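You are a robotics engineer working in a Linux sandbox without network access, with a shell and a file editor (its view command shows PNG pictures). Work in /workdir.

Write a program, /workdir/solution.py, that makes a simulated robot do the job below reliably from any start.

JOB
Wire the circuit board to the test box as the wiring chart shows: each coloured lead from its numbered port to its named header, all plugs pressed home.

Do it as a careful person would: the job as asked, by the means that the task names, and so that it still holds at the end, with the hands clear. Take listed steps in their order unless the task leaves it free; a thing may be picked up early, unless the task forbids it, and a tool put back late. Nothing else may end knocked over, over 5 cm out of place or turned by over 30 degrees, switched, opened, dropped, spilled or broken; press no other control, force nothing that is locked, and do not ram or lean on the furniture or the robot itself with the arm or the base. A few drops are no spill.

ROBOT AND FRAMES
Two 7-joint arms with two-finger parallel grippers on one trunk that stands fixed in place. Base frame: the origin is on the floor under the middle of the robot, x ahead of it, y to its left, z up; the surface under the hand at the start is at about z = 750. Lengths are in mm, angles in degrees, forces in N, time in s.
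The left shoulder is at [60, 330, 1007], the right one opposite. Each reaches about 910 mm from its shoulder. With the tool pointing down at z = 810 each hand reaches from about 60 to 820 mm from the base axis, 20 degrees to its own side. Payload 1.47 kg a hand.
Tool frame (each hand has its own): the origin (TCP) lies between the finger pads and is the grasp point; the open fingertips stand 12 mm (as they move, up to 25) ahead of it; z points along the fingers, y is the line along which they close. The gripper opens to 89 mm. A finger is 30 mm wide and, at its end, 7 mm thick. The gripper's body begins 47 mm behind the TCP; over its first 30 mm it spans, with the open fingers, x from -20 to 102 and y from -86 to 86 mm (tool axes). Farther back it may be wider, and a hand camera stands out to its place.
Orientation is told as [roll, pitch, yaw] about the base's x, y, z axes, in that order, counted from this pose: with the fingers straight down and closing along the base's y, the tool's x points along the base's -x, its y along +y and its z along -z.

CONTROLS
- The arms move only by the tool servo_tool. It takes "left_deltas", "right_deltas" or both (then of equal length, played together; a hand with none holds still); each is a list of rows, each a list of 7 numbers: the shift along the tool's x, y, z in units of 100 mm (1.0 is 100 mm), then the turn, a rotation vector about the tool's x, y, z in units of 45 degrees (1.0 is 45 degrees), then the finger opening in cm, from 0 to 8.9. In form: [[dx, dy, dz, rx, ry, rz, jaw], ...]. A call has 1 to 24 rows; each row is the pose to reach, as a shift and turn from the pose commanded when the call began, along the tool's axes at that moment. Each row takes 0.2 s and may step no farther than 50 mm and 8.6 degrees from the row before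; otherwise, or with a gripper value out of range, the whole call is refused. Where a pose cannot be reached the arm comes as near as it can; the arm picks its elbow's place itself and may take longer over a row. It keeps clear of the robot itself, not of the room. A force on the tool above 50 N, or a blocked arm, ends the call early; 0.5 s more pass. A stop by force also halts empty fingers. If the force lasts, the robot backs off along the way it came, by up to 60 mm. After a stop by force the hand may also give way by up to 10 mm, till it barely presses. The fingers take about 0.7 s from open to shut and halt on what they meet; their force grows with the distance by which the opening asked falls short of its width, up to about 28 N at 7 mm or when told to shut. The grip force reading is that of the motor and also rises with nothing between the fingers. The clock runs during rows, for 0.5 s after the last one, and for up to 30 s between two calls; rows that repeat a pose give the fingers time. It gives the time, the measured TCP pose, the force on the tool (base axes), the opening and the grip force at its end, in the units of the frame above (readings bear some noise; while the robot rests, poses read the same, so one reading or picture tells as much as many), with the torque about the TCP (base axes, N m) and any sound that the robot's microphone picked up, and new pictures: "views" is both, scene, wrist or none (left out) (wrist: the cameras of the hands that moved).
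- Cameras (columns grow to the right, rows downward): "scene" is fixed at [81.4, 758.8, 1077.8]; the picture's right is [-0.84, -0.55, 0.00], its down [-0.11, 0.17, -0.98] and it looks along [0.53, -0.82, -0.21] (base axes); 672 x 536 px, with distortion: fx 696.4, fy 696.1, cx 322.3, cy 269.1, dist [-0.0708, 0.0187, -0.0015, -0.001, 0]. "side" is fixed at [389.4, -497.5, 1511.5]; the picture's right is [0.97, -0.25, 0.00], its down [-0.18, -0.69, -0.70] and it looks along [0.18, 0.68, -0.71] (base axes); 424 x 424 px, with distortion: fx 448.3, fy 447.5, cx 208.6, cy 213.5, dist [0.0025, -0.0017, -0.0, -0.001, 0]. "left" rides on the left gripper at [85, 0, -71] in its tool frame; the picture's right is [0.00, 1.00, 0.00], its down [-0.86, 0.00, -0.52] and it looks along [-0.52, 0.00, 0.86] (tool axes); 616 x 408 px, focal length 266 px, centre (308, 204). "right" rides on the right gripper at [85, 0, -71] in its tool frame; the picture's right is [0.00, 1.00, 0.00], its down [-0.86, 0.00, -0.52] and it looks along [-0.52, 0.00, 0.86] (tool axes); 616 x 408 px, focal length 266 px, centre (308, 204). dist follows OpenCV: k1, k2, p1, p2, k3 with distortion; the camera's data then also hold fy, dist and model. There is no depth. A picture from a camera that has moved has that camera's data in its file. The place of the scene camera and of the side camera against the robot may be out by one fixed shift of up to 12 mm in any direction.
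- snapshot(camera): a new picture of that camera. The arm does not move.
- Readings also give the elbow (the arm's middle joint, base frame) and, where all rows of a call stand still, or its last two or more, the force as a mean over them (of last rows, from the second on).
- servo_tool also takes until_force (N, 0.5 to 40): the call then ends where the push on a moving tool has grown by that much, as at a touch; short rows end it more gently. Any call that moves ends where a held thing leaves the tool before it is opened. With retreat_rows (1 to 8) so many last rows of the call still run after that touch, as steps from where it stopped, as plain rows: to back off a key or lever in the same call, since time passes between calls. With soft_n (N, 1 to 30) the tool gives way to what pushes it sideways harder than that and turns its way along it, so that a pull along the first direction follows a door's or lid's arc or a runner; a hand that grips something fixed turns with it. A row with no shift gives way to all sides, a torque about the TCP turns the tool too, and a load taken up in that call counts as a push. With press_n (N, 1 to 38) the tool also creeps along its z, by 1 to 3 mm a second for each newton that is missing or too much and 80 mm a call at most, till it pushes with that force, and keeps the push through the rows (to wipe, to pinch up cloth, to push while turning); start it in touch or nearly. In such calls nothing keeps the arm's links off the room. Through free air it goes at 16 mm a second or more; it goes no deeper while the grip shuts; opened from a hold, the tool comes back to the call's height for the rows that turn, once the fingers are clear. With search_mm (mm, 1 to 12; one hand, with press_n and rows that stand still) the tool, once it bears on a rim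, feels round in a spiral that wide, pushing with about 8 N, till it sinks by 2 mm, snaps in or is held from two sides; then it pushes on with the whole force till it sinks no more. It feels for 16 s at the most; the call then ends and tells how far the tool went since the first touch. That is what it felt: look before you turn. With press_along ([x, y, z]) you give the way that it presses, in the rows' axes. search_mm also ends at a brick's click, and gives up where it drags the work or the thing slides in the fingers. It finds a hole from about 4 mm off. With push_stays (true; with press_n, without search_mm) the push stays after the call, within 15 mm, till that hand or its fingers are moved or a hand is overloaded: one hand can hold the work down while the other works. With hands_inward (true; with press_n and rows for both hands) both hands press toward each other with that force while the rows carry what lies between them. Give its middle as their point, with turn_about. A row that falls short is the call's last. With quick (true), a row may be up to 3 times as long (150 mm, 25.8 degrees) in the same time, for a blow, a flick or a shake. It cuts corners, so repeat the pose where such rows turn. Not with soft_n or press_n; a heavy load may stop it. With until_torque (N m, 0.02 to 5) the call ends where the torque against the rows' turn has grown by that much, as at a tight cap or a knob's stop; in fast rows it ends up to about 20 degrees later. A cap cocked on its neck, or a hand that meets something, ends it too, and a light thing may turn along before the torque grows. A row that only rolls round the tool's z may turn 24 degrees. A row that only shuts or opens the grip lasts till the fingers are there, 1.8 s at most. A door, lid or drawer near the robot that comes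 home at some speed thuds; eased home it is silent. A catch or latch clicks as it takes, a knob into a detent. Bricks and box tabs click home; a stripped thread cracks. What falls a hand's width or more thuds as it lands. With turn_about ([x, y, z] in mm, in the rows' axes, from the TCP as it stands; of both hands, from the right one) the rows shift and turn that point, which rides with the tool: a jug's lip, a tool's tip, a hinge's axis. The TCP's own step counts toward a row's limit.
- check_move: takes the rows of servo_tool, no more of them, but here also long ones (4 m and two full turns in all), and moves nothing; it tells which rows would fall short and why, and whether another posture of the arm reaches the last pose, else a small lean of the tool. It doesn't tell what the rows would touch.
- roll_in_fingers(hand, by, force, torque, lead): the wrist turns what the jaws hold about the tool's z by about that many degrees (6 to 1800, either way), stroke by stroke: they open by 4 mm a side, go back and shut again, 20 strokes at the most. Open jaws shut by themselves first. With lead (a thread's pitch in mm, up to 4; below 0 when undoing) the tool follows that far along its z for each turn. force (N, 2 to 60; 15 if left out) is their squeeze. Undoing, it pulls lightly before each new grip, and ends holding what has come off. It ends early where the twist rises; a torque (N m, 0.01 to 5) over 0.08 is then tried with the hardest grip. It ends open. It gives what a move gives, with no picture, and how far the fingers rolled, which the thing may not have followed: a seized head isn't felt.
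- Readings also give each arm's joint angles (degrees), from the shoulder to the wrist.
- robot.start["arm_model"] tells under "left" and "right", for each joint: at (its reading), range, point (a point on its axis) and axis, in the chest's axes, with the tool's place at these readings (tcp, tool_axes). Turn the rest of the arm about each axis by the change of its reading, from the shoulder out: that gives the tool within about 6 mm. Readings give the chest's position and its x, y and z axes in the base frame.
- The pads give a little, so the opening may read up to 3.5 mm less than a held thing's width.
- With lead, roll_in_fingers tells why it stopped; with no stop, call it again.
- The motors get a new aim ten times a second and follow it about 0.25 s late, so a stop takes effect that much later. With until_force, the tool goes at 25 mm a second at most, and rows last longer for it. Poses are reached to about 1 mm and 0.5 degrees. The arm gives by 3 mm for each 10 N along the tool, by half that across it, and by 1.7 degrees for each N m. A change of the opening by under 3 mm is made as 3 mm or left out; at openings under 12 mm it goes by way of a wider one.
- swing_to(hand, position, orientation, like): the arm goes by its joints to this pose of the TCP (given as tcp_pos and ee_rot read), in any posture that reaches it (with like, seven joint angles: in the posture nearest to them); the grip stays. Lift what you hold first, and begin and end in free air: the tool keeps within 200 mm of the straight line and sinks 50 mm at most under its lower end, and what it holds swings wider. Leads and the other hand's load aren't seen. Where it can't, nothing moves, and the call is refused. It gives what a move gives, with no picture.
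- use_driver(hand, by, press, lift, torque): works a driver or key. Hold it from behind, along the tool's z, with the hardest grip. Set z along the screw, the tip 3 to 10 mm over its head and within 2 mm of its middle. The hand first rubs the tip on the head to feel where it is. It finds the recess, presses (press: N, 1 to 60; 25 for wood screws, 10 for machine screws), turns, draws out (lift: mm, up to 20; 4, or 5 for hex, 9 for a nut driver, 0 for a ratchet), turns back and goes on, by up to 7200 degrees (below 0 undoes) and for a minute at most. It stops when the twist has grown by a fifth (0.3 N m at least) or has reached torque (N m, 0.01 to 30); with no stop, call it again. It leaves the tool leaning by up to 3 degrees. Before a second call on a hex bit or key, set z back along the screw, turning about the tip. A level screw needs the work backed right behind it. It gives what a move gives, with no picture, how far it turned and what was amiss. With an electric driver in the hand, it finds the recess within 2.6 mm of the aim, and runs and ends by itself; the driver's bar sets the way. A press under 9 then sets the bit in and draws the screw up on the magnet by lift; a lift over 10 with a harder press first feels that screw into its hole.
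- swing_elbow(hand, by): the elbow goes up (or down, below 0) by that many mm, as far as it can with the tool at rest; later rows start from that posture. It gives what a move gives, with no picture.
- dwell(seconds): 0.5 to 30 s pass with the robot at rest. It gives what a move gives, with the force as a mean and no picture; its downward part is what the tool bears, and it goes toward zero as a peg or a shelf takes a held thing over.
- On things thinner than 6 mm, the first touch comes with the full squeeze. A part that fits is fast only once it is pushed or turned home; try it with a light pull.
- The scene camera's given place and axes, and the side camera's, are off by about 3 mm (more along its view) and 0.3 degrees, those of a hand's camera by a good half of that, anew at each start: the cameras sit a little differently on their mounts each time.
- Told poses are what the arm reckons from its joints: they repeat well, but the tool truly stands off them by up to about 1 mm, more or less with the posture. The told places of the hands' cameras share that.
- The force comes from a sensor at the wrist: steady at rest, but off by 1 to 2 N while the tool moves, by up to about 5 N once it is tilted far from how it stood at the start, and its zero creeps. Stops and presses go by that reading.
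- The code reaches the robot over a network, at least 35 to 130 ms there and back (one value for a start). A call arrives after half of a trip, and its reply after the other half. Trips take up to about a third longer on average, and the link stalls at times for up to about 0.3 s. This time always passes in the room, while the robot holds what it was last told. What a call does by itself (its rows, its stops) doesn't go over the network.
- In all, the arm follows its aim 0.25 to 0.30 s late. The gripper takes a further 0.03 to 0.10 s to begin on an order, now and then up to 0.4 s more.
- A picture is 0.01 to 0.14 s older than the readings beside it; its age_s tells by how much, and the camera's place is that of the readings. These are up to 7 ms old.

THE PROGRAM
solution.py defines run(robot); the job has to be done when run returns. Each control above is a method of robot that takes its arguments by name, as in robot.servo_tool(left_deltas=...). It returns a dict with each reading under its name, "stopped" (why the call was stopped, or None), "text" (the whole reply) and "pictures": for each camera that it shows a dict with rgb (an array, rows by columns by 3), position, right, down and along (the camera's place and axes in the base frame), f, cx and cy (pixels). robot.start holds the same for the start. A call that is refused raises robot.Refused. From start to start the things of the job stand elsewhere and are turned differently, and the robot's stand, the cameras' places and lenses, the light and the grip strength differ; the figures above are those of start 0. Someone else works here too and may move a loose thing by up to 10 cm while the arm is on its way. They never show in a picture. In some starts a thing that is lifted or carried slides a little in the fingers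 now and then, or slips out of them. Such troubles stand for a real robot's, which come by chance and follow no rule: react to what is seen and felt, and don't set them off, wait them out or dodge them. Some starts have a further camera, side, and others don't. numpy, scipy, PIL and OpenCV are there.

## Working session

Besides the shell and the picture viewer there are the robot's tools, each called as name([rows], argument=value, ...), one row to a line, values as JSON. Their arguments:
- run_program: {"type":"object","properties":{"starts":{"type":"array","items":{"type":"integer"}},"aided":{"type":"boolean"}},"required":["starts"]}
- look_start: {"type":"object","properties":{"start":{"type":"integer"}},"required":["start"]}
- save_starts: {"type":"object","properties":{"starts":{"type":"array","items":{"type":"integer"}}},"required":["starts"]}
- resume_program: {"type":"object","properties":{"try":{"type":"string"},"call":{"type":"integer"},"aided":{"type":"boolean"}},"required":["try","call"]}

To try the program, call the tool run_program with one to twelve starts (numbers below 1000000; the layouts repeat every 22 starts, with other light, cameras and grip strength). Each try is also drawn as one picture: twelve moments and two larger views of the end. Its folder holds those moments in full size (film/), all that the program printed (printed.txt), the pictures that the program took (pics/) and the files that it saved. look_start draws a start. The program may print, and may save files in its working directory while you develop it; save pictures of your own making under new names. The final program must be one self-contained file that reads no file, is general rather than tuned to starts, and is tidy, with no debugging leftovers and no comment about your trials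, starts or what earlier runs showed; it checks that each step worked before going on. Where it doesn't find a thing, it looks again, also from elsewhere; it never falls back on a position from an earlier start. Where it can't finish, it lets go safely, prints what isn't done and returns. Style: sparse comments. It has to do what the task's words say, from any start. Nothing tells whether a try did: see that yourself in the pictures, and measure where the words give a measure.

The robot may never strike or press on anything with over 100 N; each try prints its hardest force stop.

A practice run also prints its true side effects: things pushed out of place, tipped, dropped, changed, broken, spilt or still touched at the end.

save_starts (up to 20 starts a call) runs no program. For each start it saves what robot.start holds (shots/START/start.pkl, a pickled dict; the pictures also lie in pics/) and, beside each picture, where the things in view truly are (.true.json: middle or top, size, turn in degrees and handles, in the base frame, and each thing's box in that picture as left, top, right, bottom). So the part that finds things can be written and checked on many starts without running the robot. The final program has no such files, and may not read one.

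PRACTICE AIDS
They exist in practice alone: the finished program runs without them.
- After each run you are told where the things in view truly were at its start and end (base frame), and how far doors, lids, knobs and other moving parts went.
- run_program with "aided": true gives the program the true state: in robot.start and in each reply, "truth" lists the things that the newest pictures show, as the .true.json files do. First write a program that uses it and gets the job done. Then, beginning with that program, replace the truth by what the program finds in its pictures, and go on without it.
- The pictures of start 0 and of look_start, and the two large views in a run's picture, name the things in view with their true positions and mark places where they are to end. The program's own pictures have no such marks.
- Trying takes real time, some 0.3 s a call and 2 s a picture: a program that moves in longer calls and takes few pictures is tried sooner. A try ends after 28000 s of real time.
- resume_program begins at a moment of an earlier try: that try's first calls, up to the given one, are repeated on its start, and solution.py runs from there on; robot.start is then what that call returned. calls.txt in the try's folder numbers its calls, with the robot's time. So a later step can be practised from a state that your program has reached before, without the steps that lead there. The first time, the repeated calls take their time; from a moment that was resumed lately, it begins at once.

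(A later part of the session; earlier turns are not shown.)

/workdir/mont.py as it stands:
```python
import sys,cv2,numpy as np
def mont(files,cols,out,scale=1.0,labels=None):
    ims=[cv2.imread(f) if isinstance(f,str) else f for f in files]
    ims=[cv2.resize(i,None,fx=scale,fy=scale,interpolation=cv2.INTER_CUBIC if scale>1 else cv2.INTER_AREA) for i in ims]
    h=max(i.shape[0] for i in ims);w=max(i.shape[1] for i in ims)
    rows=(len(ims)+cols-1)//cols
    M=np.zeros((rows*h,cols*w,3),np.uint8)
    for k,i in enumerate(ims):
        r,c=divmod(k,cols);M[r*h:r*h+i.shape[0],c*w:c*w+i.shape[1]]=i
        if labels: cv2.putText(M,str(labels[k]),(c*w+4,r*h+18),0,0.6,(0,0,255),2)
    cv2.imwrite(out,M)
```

run_program(starts=[0], aided=true)

```text
start 0: the program ran to its end; ended at 16 s after 11 calls; force stops 0; side effects: none; picture: runs/003_start0/film.png
truly, at the start (base frame, mm): red lead middle [492.0, 146.0, 775.0]; red plug middle [470.0, -2.0, 765.0], turned -130.0 degrees; red plug middle [517.0, 99.0, 784.0], turned 23.0 degrees; blue lead middle [509.0, 228.0, 762.0]; blue plug middle [455.0, 244.0, 761.0], turned -33.0 degrees; blue plug middle [473.0, 104.0, 765.0], turned 134.0 degrees; white lead middle [559.0, 101.0, 793.0]; white plug middle [629.0, 57.0, 784.0], turned 33.0 degrees; white plug middle [509.0, 47.0, 784.0], turned 14.0 degrees; yellow lead middle [533.0, -2.0, 793.0]; yellow plug middle [647.0, -123.0, 761.0], turned -96.0 degrees; yellow plug middle [502.0, 167.0, 784.0], turned -130.0 degrees; green lead middle [549.0, -79.0, 773.0]; green plug middle [437.0, 63.0, 759.0], turned 28.0 degrees; green plug middle [616.0, -45.0, 764.0], turned -35.0 degrees; orange lead middle [674.0, -142.0, 763.0]
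truly, at the end (base frame, mm): red lead middle [492.0, 146.0, 775.0]; red plug middle [470.0, -2.0, 765.0], turned -130.0 degrees; red plug middle [517.0, 99.0, 784.0], turned 23.0 degrees; blue lead middle [509.0, 228.0, 762.0]; blue plug middle [455.0, 244.0, 761.0], turned -33.0 degrees; blue plug middle [473.0, 104.0, 765.0], turned 134.0 degrees; white lead middle [559.0, 101.0, 793.0]; white plug middle [629.0, 57.0, 784.0], turned 33.0 degrees; white plug middle [509.0, 47.0, 784.0], turned 14.0 degrees; yellow lead middle [533.0, -2.0, 793.0]; yellow plug middle [647.0, -123.0, 761.0], turned -96.0 degrees; yellow plug middle [502.0, 167.0, 784.0], turned -130.0 degrees; green lead middle [549.0, -79.0, 773.0]; green plug middle [437.0, 63.0, 759.0], turned 28.0 degrees; green plug middle [616.0, -45.0, 764.0], turned -35.0 degrees; orange lead middle [674.0, -142.0, 763.0]
n reach': '', 'truth': [{'name': 'red lead', 'centre': [492.0, 146.0, 775.0], 'corners': [[506.0, 239.0, 761.0], [451.0, 17.0, 762.0], [456.0, 10.0, 762.0], [524.0, 240.0, 766.0]], 'top_z': 813.0}, {'name': 'red plug', 'centre': [470.0, -2.0, 765.0], 'size': [24.0, 12.0, 37.0], 'yaw': -130.0, 'tilt': 98, 'foot_top_z': [755.0, 775.0]}, {'name': 'red plug', 'centre': [517.0, 99.0, 784.0], 'size': [24.0, 12.0, 37.0], 'yaw': 23.0, 'tilt': 3, 'foot_top_z': [765.0, 803.0]}, {'name': 'blue lead', 'centre': [509.0, 228.0, 762.0], 'corners': [[559.0, 292.0, 760.0], [419.0, 240.0, 757.0], [486.0, 117.0, 767.0], [567.0, 211.0, 760.0]], 'top_z': 770.0}, {'name': 'blue plug', 'centre': [455.0, 244.0, 761.0], 'size': [16.0, 12.0, 37.0], 'yaw': -33.0, 'tilt': 100, 'foot_top_z': [750.0, 772.0]}, {'name': 'blue plug', 'centre': [473.0, 104.0, 765.0], 'size': [16.0, 12.0, 37.0], 'yaw': 134.0, 'tilt': 83, 'foot_top_z':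 [757.0, 774.0]}, {'name': 'white lead', 'centre': [559.0, 101.0, 793.0], 'corners': [[562.0, 179.0, 780.0], [484.0, 52.0, 812.0], [610.0, 46.0, 819.0], [629.0, 57.0, 803.0]], 'top_z': 820.0}, {'name': 'white plug', 'centre': [629.0, 57.0, 784.0], 'size': [16.0, 12.0, 37.0], 'yaw': 33.0, 'tilt': 0, 'foot_top_z': [766.0, 803.0]}, {'name': 'white plug', 'centre': [509.0, 47.0, 784.0], 'size': [16.0, 12.0, 37.0], 'yaw': 14.0, 'tilt': 0, 'foot_top_z': [766.0, 803.0]}, {'name': 'yellow lead', 'centre': [533.0, -2.0, 793.0], 'corners': [[502.0, 167.0, 803.0], [502.0, 167.0, 807.0], [579.0, -124.0, 770.0], [629.0, -121.0, 761.0]], 'top_z': 829.0}, {'name': 'yellow plug', 'centre': [647.0, -123.0, 761.0], 'size': [24.0, 12.0, 37.0], 'yaw': -96.0, 'tilt': 90, 'foot_top_z': [750.0, 772.0]}, {'name': 'yellow plug', 'centre': [502.0, 167.0, 784.0], 'size': [24.0, 12.0, 37.0], 'yaw': -130.0, 'tilt': 0, 'foot_top_z': [766.0, 803.0]}, {'name': 'green lead', 'centre': [549.0, -79.0, 773.0], 'corners': [[445.0, 46.0, 760.0], [445.0, 46.0, 760.0], [558.0, -147.0, 775.0], [628.0, -132.0, 766.0]], 'top_z': 802.0}, {'name': 'green plug', 'centre': [437.0, 63.0, 759.0], 'size': [16.0, 12.0, 37.0], 'yaw': 28.0, 'tilt': 87, 'foot_top_z': [750.0, 768.0]}, {'name': 'green plug', 'centre': [616.0, -45.0, 764.0], 'size': [16.0, 12.0, 37.0], 'yaw': -35.0, 'tilt': 90, 'foot_top_z': [758.0, 770.0]}, {'name': 'orange lead', 'centre': [674.0, -142.0, 763.0], 'corners': [[651.0, 0.0, 764.0], [621.0, -192.0, 754.0], [716.0, -210.0, 760.0], [651.0, 0.0, 764.0]], 'top_z': 775.0}], 'pictures': {}}
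```

```bash
cd /workdir; ls runs/003_start0 runs/003_start0/*; cut -c1-600 runs/003_start0/printed.txt | head -60; cat runs/003_start0/calls.txt | cut -c1-200; python3 -c "
from mont import *
import glob
f=sorted(glob.glob('runs/003_start0/pics/*right.png'))
print(f)
mont(f[-9:-5],2,'v/a.png',1.6)
mont(f[-5:-1],2,'v/b.png',1.6)
"
```

```text
runs/003_start0/calls.txt
runs/003_start0/film.png
runs/003_start0/printed.txt
runs/003_start0/solution.py

runs/003_start0:
calls.txt
film
film.png
pics
printed.txt
solution.py

runs/003_start0/film:
00_0s.png
01_0s.png
02_6s.png
03_6s.png
04_6s.png
05_11s.png
06_11s.png
07_16s.png
08_16s.png
09_16s.png
10_16s.png
11_16s.png

runs/003_start0/pics:
000_left.json
000_left.png
000_right.json
000_right.png
000_scene.json
000_scene.png
000_side.json
000_side.png
002_right.json
002_right.png
003_right.json
003_right.png
005_right.json
005_right.png
006_right.json
006_right.png
007_right.json
007_right.png
008_right.json
008_right.png
010_right.json
010_right.png
011_right.json
011_right.png
012_right.json
012_right.png
t: 1.6
left_tcp_pos: [299.4, 420.0, 1079.4]
left_ee_rot: [-0.2, -0.2, 0.1]
left_ft_force: [0.7, -0.2, -0.7]
left_ft_torque: [0.04, 0.11, 0.01]
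left_gripper_width: 88.8
left_gripper_force: 0.1
left_joint angles: [53.7, -66.7, -35.8, 131.2, -34.1, 107.2, -153.7]
left_elbow: [-65.0, 552.0, 1162.1]
right_tcp_pos: [370.0, -126.0, 1110.5]
right_ee_rot: [0.1, 0.0, 0.1]
right_ft_force: [-0.1, 0.1, 0.2]
right_ft_torque: [-0.02, -0.01, 0.0]
right_gripper_width: 88.8
right_gripper_force: 0.0
right_joint angles: [61.6, -22.1, -22.0, 113.4, -8.1, 87.2, -138.7]
right_elbow: [46.0, -397.0, 1297.1]
left joints allow a turn about the tool's z of: [70.0, -360.0]
chest position: [-0.1, 0.1, 1007.0]
chest axes: [[1.0, 0.0001, 0.0001], [-0.0001, 1.0, 0.0], [-0.0001, 0.0, 1.0]]
['stopped', 'text', 't', 'left_tcp_pos', 'left_ee_rot', 'left_ft_force', 'left_ft_torque', 'left_gripper_width', 'left_gripper_force', 'left_joint angles', 'left_elbow', 'right_tcp_pos', 'right_ee_rot', 'right_ft_force', 'right_ft_torque', 'right_gripper_width', 'right_gripper_force', 'right_joint angles', 'right_elbow', "left joints allow a turn about the tool's z of", 'chest position', 'chest axes', 'truth', 'pictures']
top [636.  50. 990.] [548.1, -8.9, 1029.3] [0.0, 20.7, 0.1] None 3.9 [32.8, 56.3, -22.3, 20.9, 29.1, 122.6, -151.2] 2.0
a [556.  50. 830.] [497.7, -9.3, 857.6] [-0.1, 20.8, 0.0] None 5.8 [52.2, 37.7, -27.7, 85.1, 26.0, 81.6, -161.8] 1.5
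b [656.  50. 830.] [596.1, -9.0, 875.5] [-0.1, 20.8, 0.0] None 7.2 [35.1, 61.1, -22.3, 39.3, 27.0, 101.5, -158.8] 1.4
c [746.  50. 830.] [604.6, -10.1, 876.3] [0.0, 20.7, 0.0] None 8.1 [30.2, 68.4, -17.1, 24.4, 24.3, 107.1, -155.6] 1.1
d [746. -30. 830.] [603.8, -90.1, 877.0] [0.1, 20.7, 0.0] None 9.5 [35.8, 51.5, -28.6, 58.3, 26.7, 95.4, -169.5] 1.4
e [ 676. -110.  800.] [540.7, -170.1, 834.6] [0.0, 20.8, 0.0] None 10.9 [35.9, 33.7, -24.7, 94.4, 18.4, 76.2, -175.3] 1.4
f [496.  30. 800.] [363.5, -29.0, 803.0] [0.0, 20.7, 0.0] None 12.9 [54.9, 19.1, -16.8, 121.2, 21.1, 59.1, -155.8] 2.1
g [515. 100. 854.] [372.7, 40.8, 859.2] [0.1, -9.9, -0.2] None 14.5 [70.0, 8.1, -18.0, 128.7, -8.8, 37.8, -120.8] 1.3
h [695.  50. 864.] [547.9, -10.1, 900.9] [0.1, -9.8, -0.3] None 16.3 [55.2, 21.0, -22.6, 105.2, 3.3, 47.2, -147.3] 1.5
{'stopped': None, 'text': 'every row is in reach', 'every row is in reach': '', 'truth': [{'name': 'red lead', 'centre': [492.0, 146.0, 775.0], 'corners': [[506.0, 239.0, 761.0], [451.0, 17.0, 762.0], [456.0, 10.0, 762.0], [524.0, 240.0, 766.0]], 'top_z': 813.0}, {'name': 'red plug', 'centre': [470.0, -2.0, 765.0], 'size': [24.0, 12.0, 37.0], 'yaw': -130.0, 'tilt': 98, 'foot_top_z': [755.0, 775.0]}, {'name': 'red plug', 'centre': [517.0, 99.0, 784.0], 'size': [24.0, 12.0, 37.0], 'yaw': 23.0, 'tilt': 3, 'foot_top_z': [765.0, 803.0]}, {'name': 'blue lead', 'centre': [509.0, 228.0, 762.0], 'corne
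1 1.6 s servo_tool
2 3.9 s servo_tool
3 5.8 s servo_tool
4 7.2 s servo_tool
5 8.1 s servo_tool
6 9.5 s servo_tool
7 10.9 s servo_tool
8 12.9 s servo_tool
9 14.5 s servo_tool
10 16.3 s servo_tool
11 16.4 s check_move
['runs/003_start0/pics/000_right.png', 'runs/003_start0/pics/002_right.png', 'runs/003_start0/pics/003_right.png', 'runs/003_start0/pics/005_right.png', 'runs/003_start0/pics/006_right.png', 'runs/003_start0/pics/007_right.png', 'runs/003_start0/pics/008_right.png', 'runs/003_start0/pics/010_right.png', 'runs/003_start0/pics/011_right.png', 'runs/003_start0/pics/012_right.png']
```

View /workdir/v/a.png

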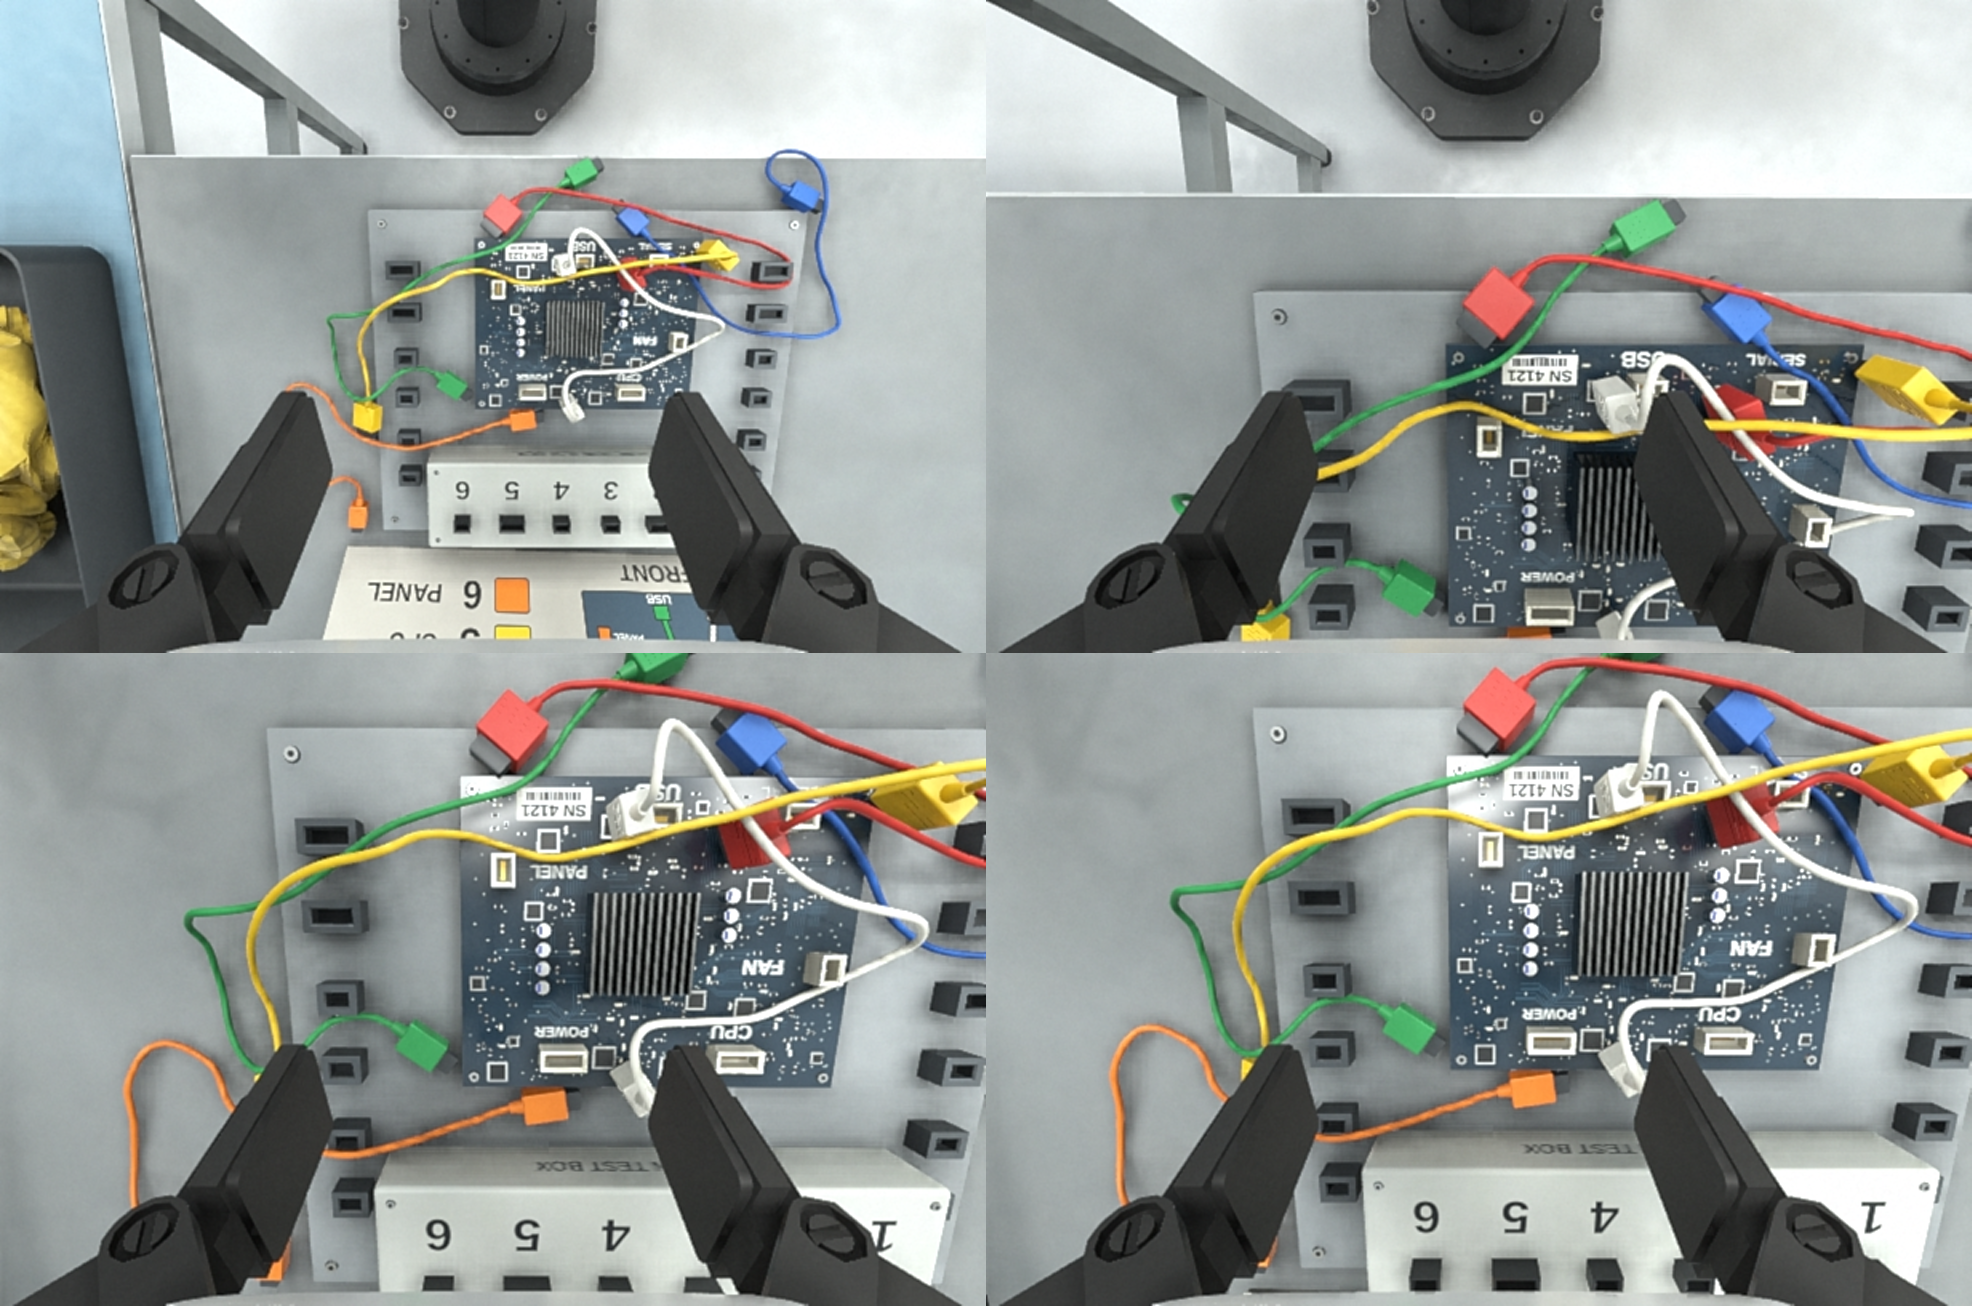

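View /workdir/v/b.png

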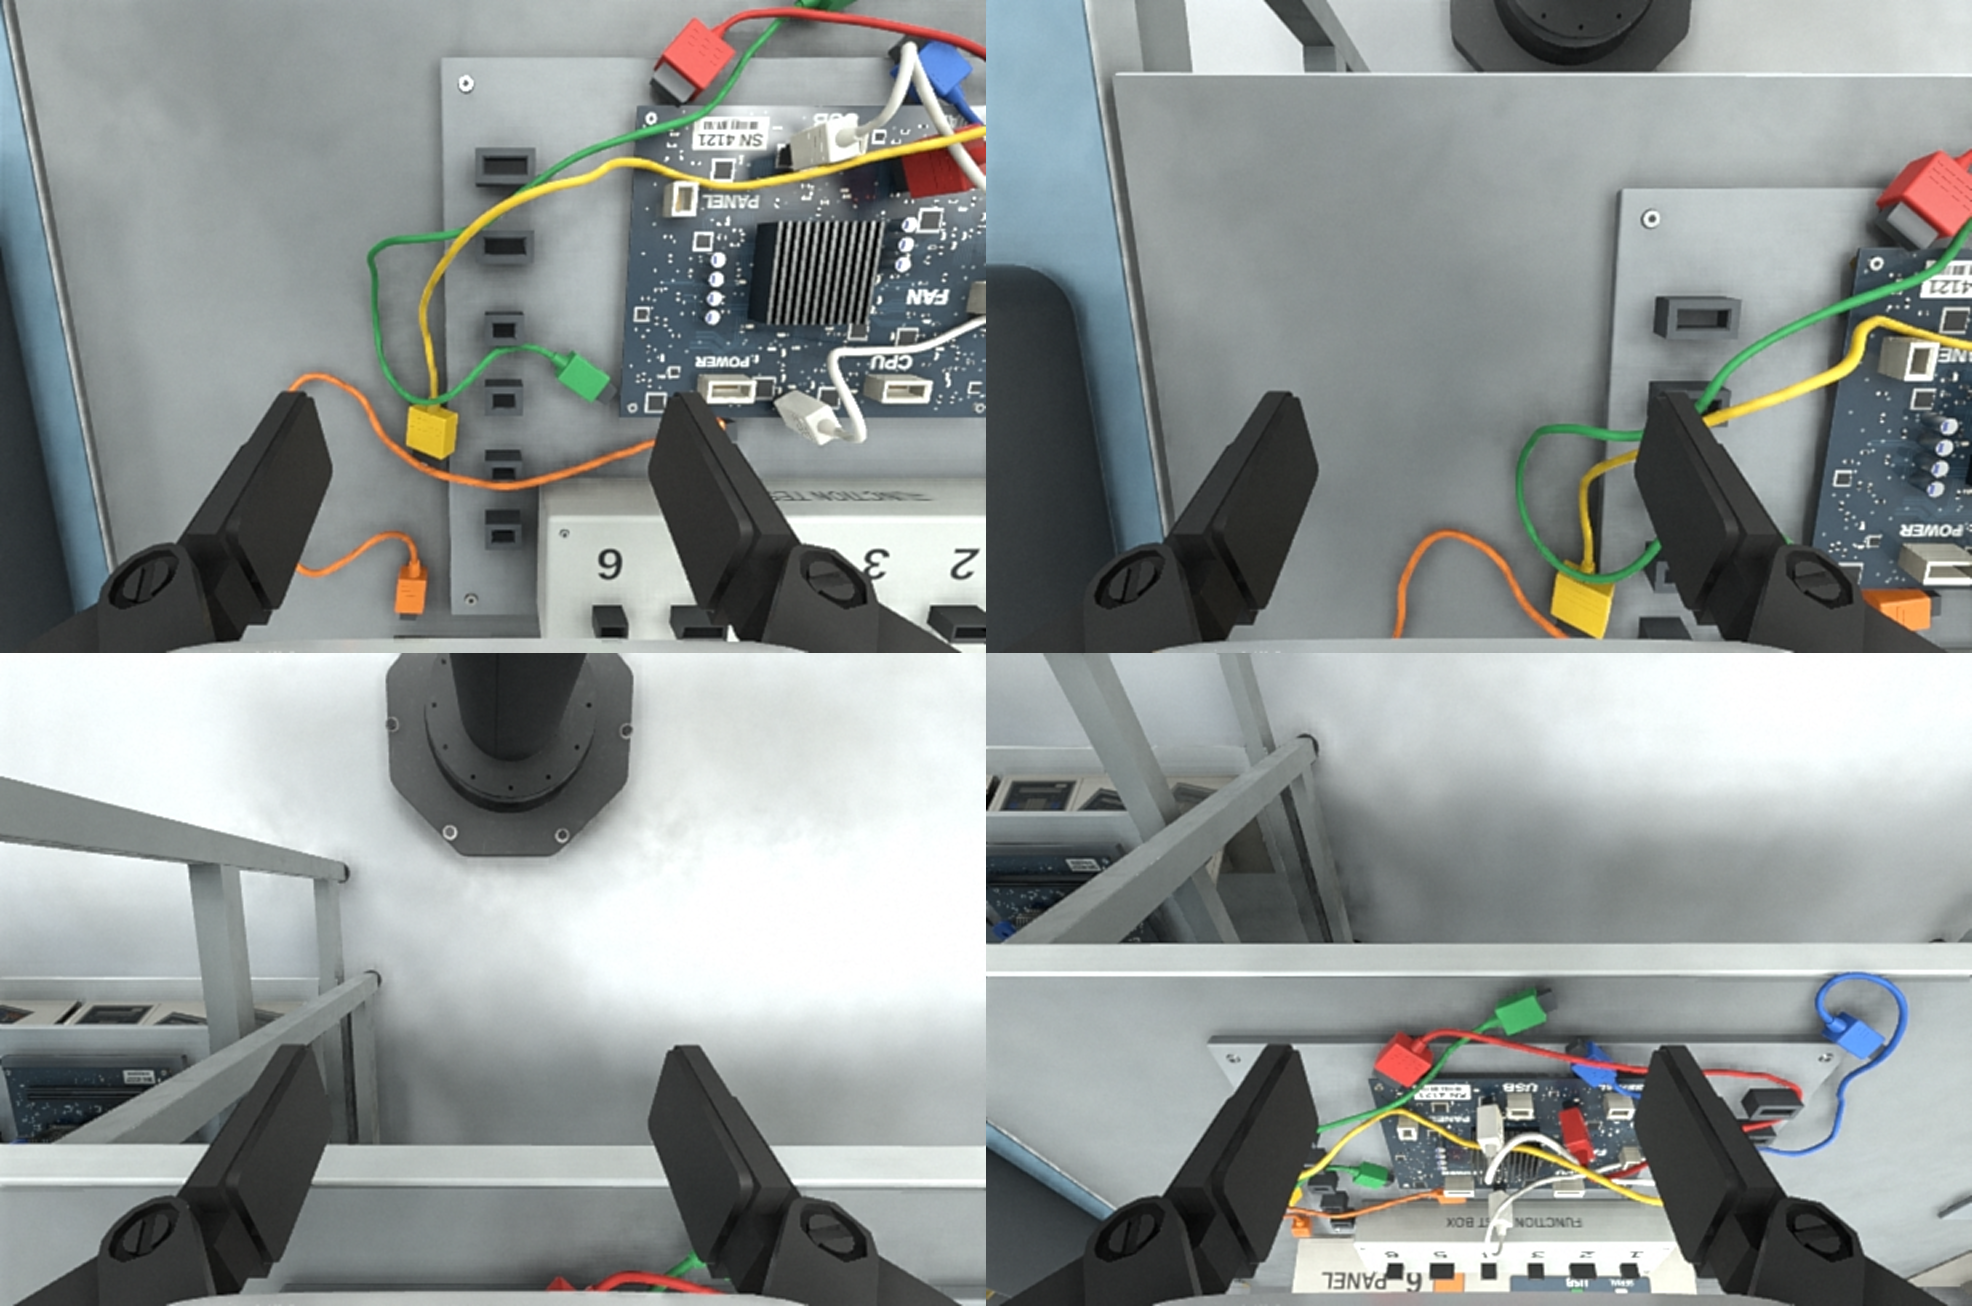

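```bash
cd /workdir; cat > src/base.py <<'E'
import math
import time
import numpy as np
import cv2
from scipy.spatial.transform import Rotation as Rot

R0 = np.diag([-1.0, 1.0, -1.0])
CAM_P = np.array([85.0, 0.0, -71.0])
CAM_R = np.array([[0, -0.8562, -0.5167], [1, 0, 0], [0, -0.5167, 0.8562]])
UP = np.array([0, 0, 1.0])
def unit(v):
    v = np.asarray(v, float)
    return v / (np.linalg.norm(v) + 1e-12)
def rpy_to_R(r):
    return Rot.from_euler('xyz', r, degrees=True).as_matrix() @ R0
def R_to_rpy(R):
    return Rot.from_matrix(R @ R0).as_euler('xyz', degrees=True)
def rot(axis, deg):
    return Rot.from_rotvec(unit(axis) * math.radians(deg)).as_matrix()
def angle(Ra, Rb):
    return math.degrees(math.acos(np.clip((np.trace(Ra.T @ Rb) - 1) / 2, -1, 1)))

class Arm:
    def __init__(s, model, chest):
        s.at = np.radians(model['at'])
        s.lo, s.hi = np.radians(model['range']).T
        s.pt = np.array(model['point']) + chest
        s.ax = np.array([unit(a) for a in model['axis']])
        s.tcp = np.array(model['tcp']) + chest
        s.R = np.array(model['tool_axes']).T
        s.K = np.array([np.cross(np.eye(3), a) for a in s.ax])
    def fk(s, q):
        n = len(q)
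        R, t = np.tile(np.eye(3), (n, 1, 1)), np.zeros((n, 3))
        pts, axes = np.empty((n, 7, 3)), np.empty((n, 7, 3))
        for j in range(7):
            pts[:, j], axes[:, j] = R @ s.pt[j] + t, R @ s.ax[j]
            d = (q[:, j] - s.at[j])[:, None, None]
            R = R @ (np.eye(3) + np.sin(d) * s.K[j] + (1 - np.cos(d)) * (s.K[j] @ s.K[j]))
            t = pts[:, j] - R @ s.pt[j]
        return R @ s.tcp + t, R @ s.R, pts, axes

class Bot:
    def __init__(s, robot):
        s.r = robot
        s.last = robot.start
        s.jaw = {h: robot.start[h + '_gripper_width'] for h in ('left', 'right')}
    def pose(s, h):
        return np.array(s.last[h + '_tcp_pos'], float), rpy_to_R(s.last[h + '_ee_rot'])
    def move(s, h, p=None, R=None, jaw=None, step=45.0, turn=8.0, hold=0, **kw):
        p0, Ra = s.pose(h)
        p = p0 if p is None else np.array(p, float)
        R = Ra if R is None else R
        if jaw is not None: s.jaw[h] = jaw
        rv = Rot.from_matrix(Ra.T @ R).as_rotvec()
        n = max(1, math.ceil(np.linalg.norm(p - p0) / step), math.ceil(math.degrees(np.linalg.norm(rv)) / turn))
        way = [(p0 + (p - p0) * k / n, Ra @ Rot.from_rotvec(rv * k / n).as_matrix()) for k in range(1, n + 1)]
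        way += [way[-1]] * hold
        views = kw.pop('views', None)
        while way:
            part, way = way[:24], way[24:]
            pc, Rc = s.pose(h)
            rows = [[*(Rc.T @ (q - pc) / 100), *(np.degrees(Rot.from_matrix(Rc.T @ Q).as_rotvec()) / 45), min(8.9, s.jaw[h] / 10)] for q, Q in part]
            rows = [[float(x) for x in r] for r in rows]
            k = dict(kw)
            if views and not way: k['views'] = views
            s.last = s.r.servo_tool(**{h + '_deltas': rows}, **k)
            if s.last['stopped']:
                break
        return s.last
    def snap(s, c):
        return s.r.snapshot(camera=c)['pictures'][c]
def short(r, h):
    return f"t={r['t']} {h} p={r[h+'_tcp_pos']} r={r[h+'_ee_rot']} F={r[h+'_ft_force']} w={r[h+'_gripper_width']} g={r[h+'_gripper_force']} q={r[h+'_joint angles']} stop={r['stopped']}"
def extra(r):
    std=('t:','left_','right_','chest')
    return [l for l in r['text'].split('\n') if not l.startswith(std)]
def cam_pose(target, dist, yaw, elev):
    R = rpy_to_R([0, -(90 - elev - 31.1), yaw])
    return np.array(target) - R @ CAM_R[:, 2] * dist - R @ CAM_P, R
E
cat > e1.py <<'E'
def look(b,h,target,dist,yaw,elev,name):
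    p,R=cam_pose(target,dist,yaw,elev)
    t=time.time()
    r=b.move(h,p,R,views='wrist',hold=1)
    print(name,np.round(p),short(r,h),extra(r),round(time.time()-t,1))
    return r
def run(robot):
    import os
    print(os.getcwd(),os.cpu_count(),os.uname())
    b=Bot(robot)
    b.move('left',[330,430,1060],rpy_to_R([0,0,90]))
    b.move('right',[370,-250,1060],rpy_to_R([0,0,-90]))
    b.move('left',[330,430,1060],rpy_to_R([0,0,180]))
    b.move('right',[370,-250,1060],rpy_to_R([0,0,-180]))
    for h in ('right','left'):
        look(b,h,[600,50,765],330,180,90,'top')
        look(b,h,[600,-50,765],230,180,90,'a')
        look(b,h,[600,150,765],230,180,90,'a')
        look(b,h,[540,100,765],210,180,90,'a')
        look(b,h,[540,0,765],210,180,90,'a')
        look(b,h,[640,0,765],210,180,90,'b')
        look(b,h,[640,100,765],210,180,90,'b')
        look(b,h,[710,100,785],190,180,90,'c')
        look(b,h,[710,0,785],190,180,90,'d')
        look(b,h,[640,50,785],250,180,115,'d')
        look(b,h,[500,50,785],240,180,65,'d')
        if h=='right': b.move('right',[370,-330,1060],rpy_to_R([0,0,-180]))
    b.move('left',[450,130,950],rpy_to_R([0,0,180]))
    for j in (60,40,24,16,0):
        print(short(b.move('left',jaw=j,hold=3,views='both'),'left'))
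    b.move('left',[450,130,950],rpy_to_R([0,0,120]),views='both')
    p,R=cam_pose([450,130,980],230,-90,0)
    print(p)
    b.move('right',[450,-250,1050],rpy_to_R([0,0,-90]))
E
cat src/base.py e1.py > solution.py
```

```text
(no output)
```

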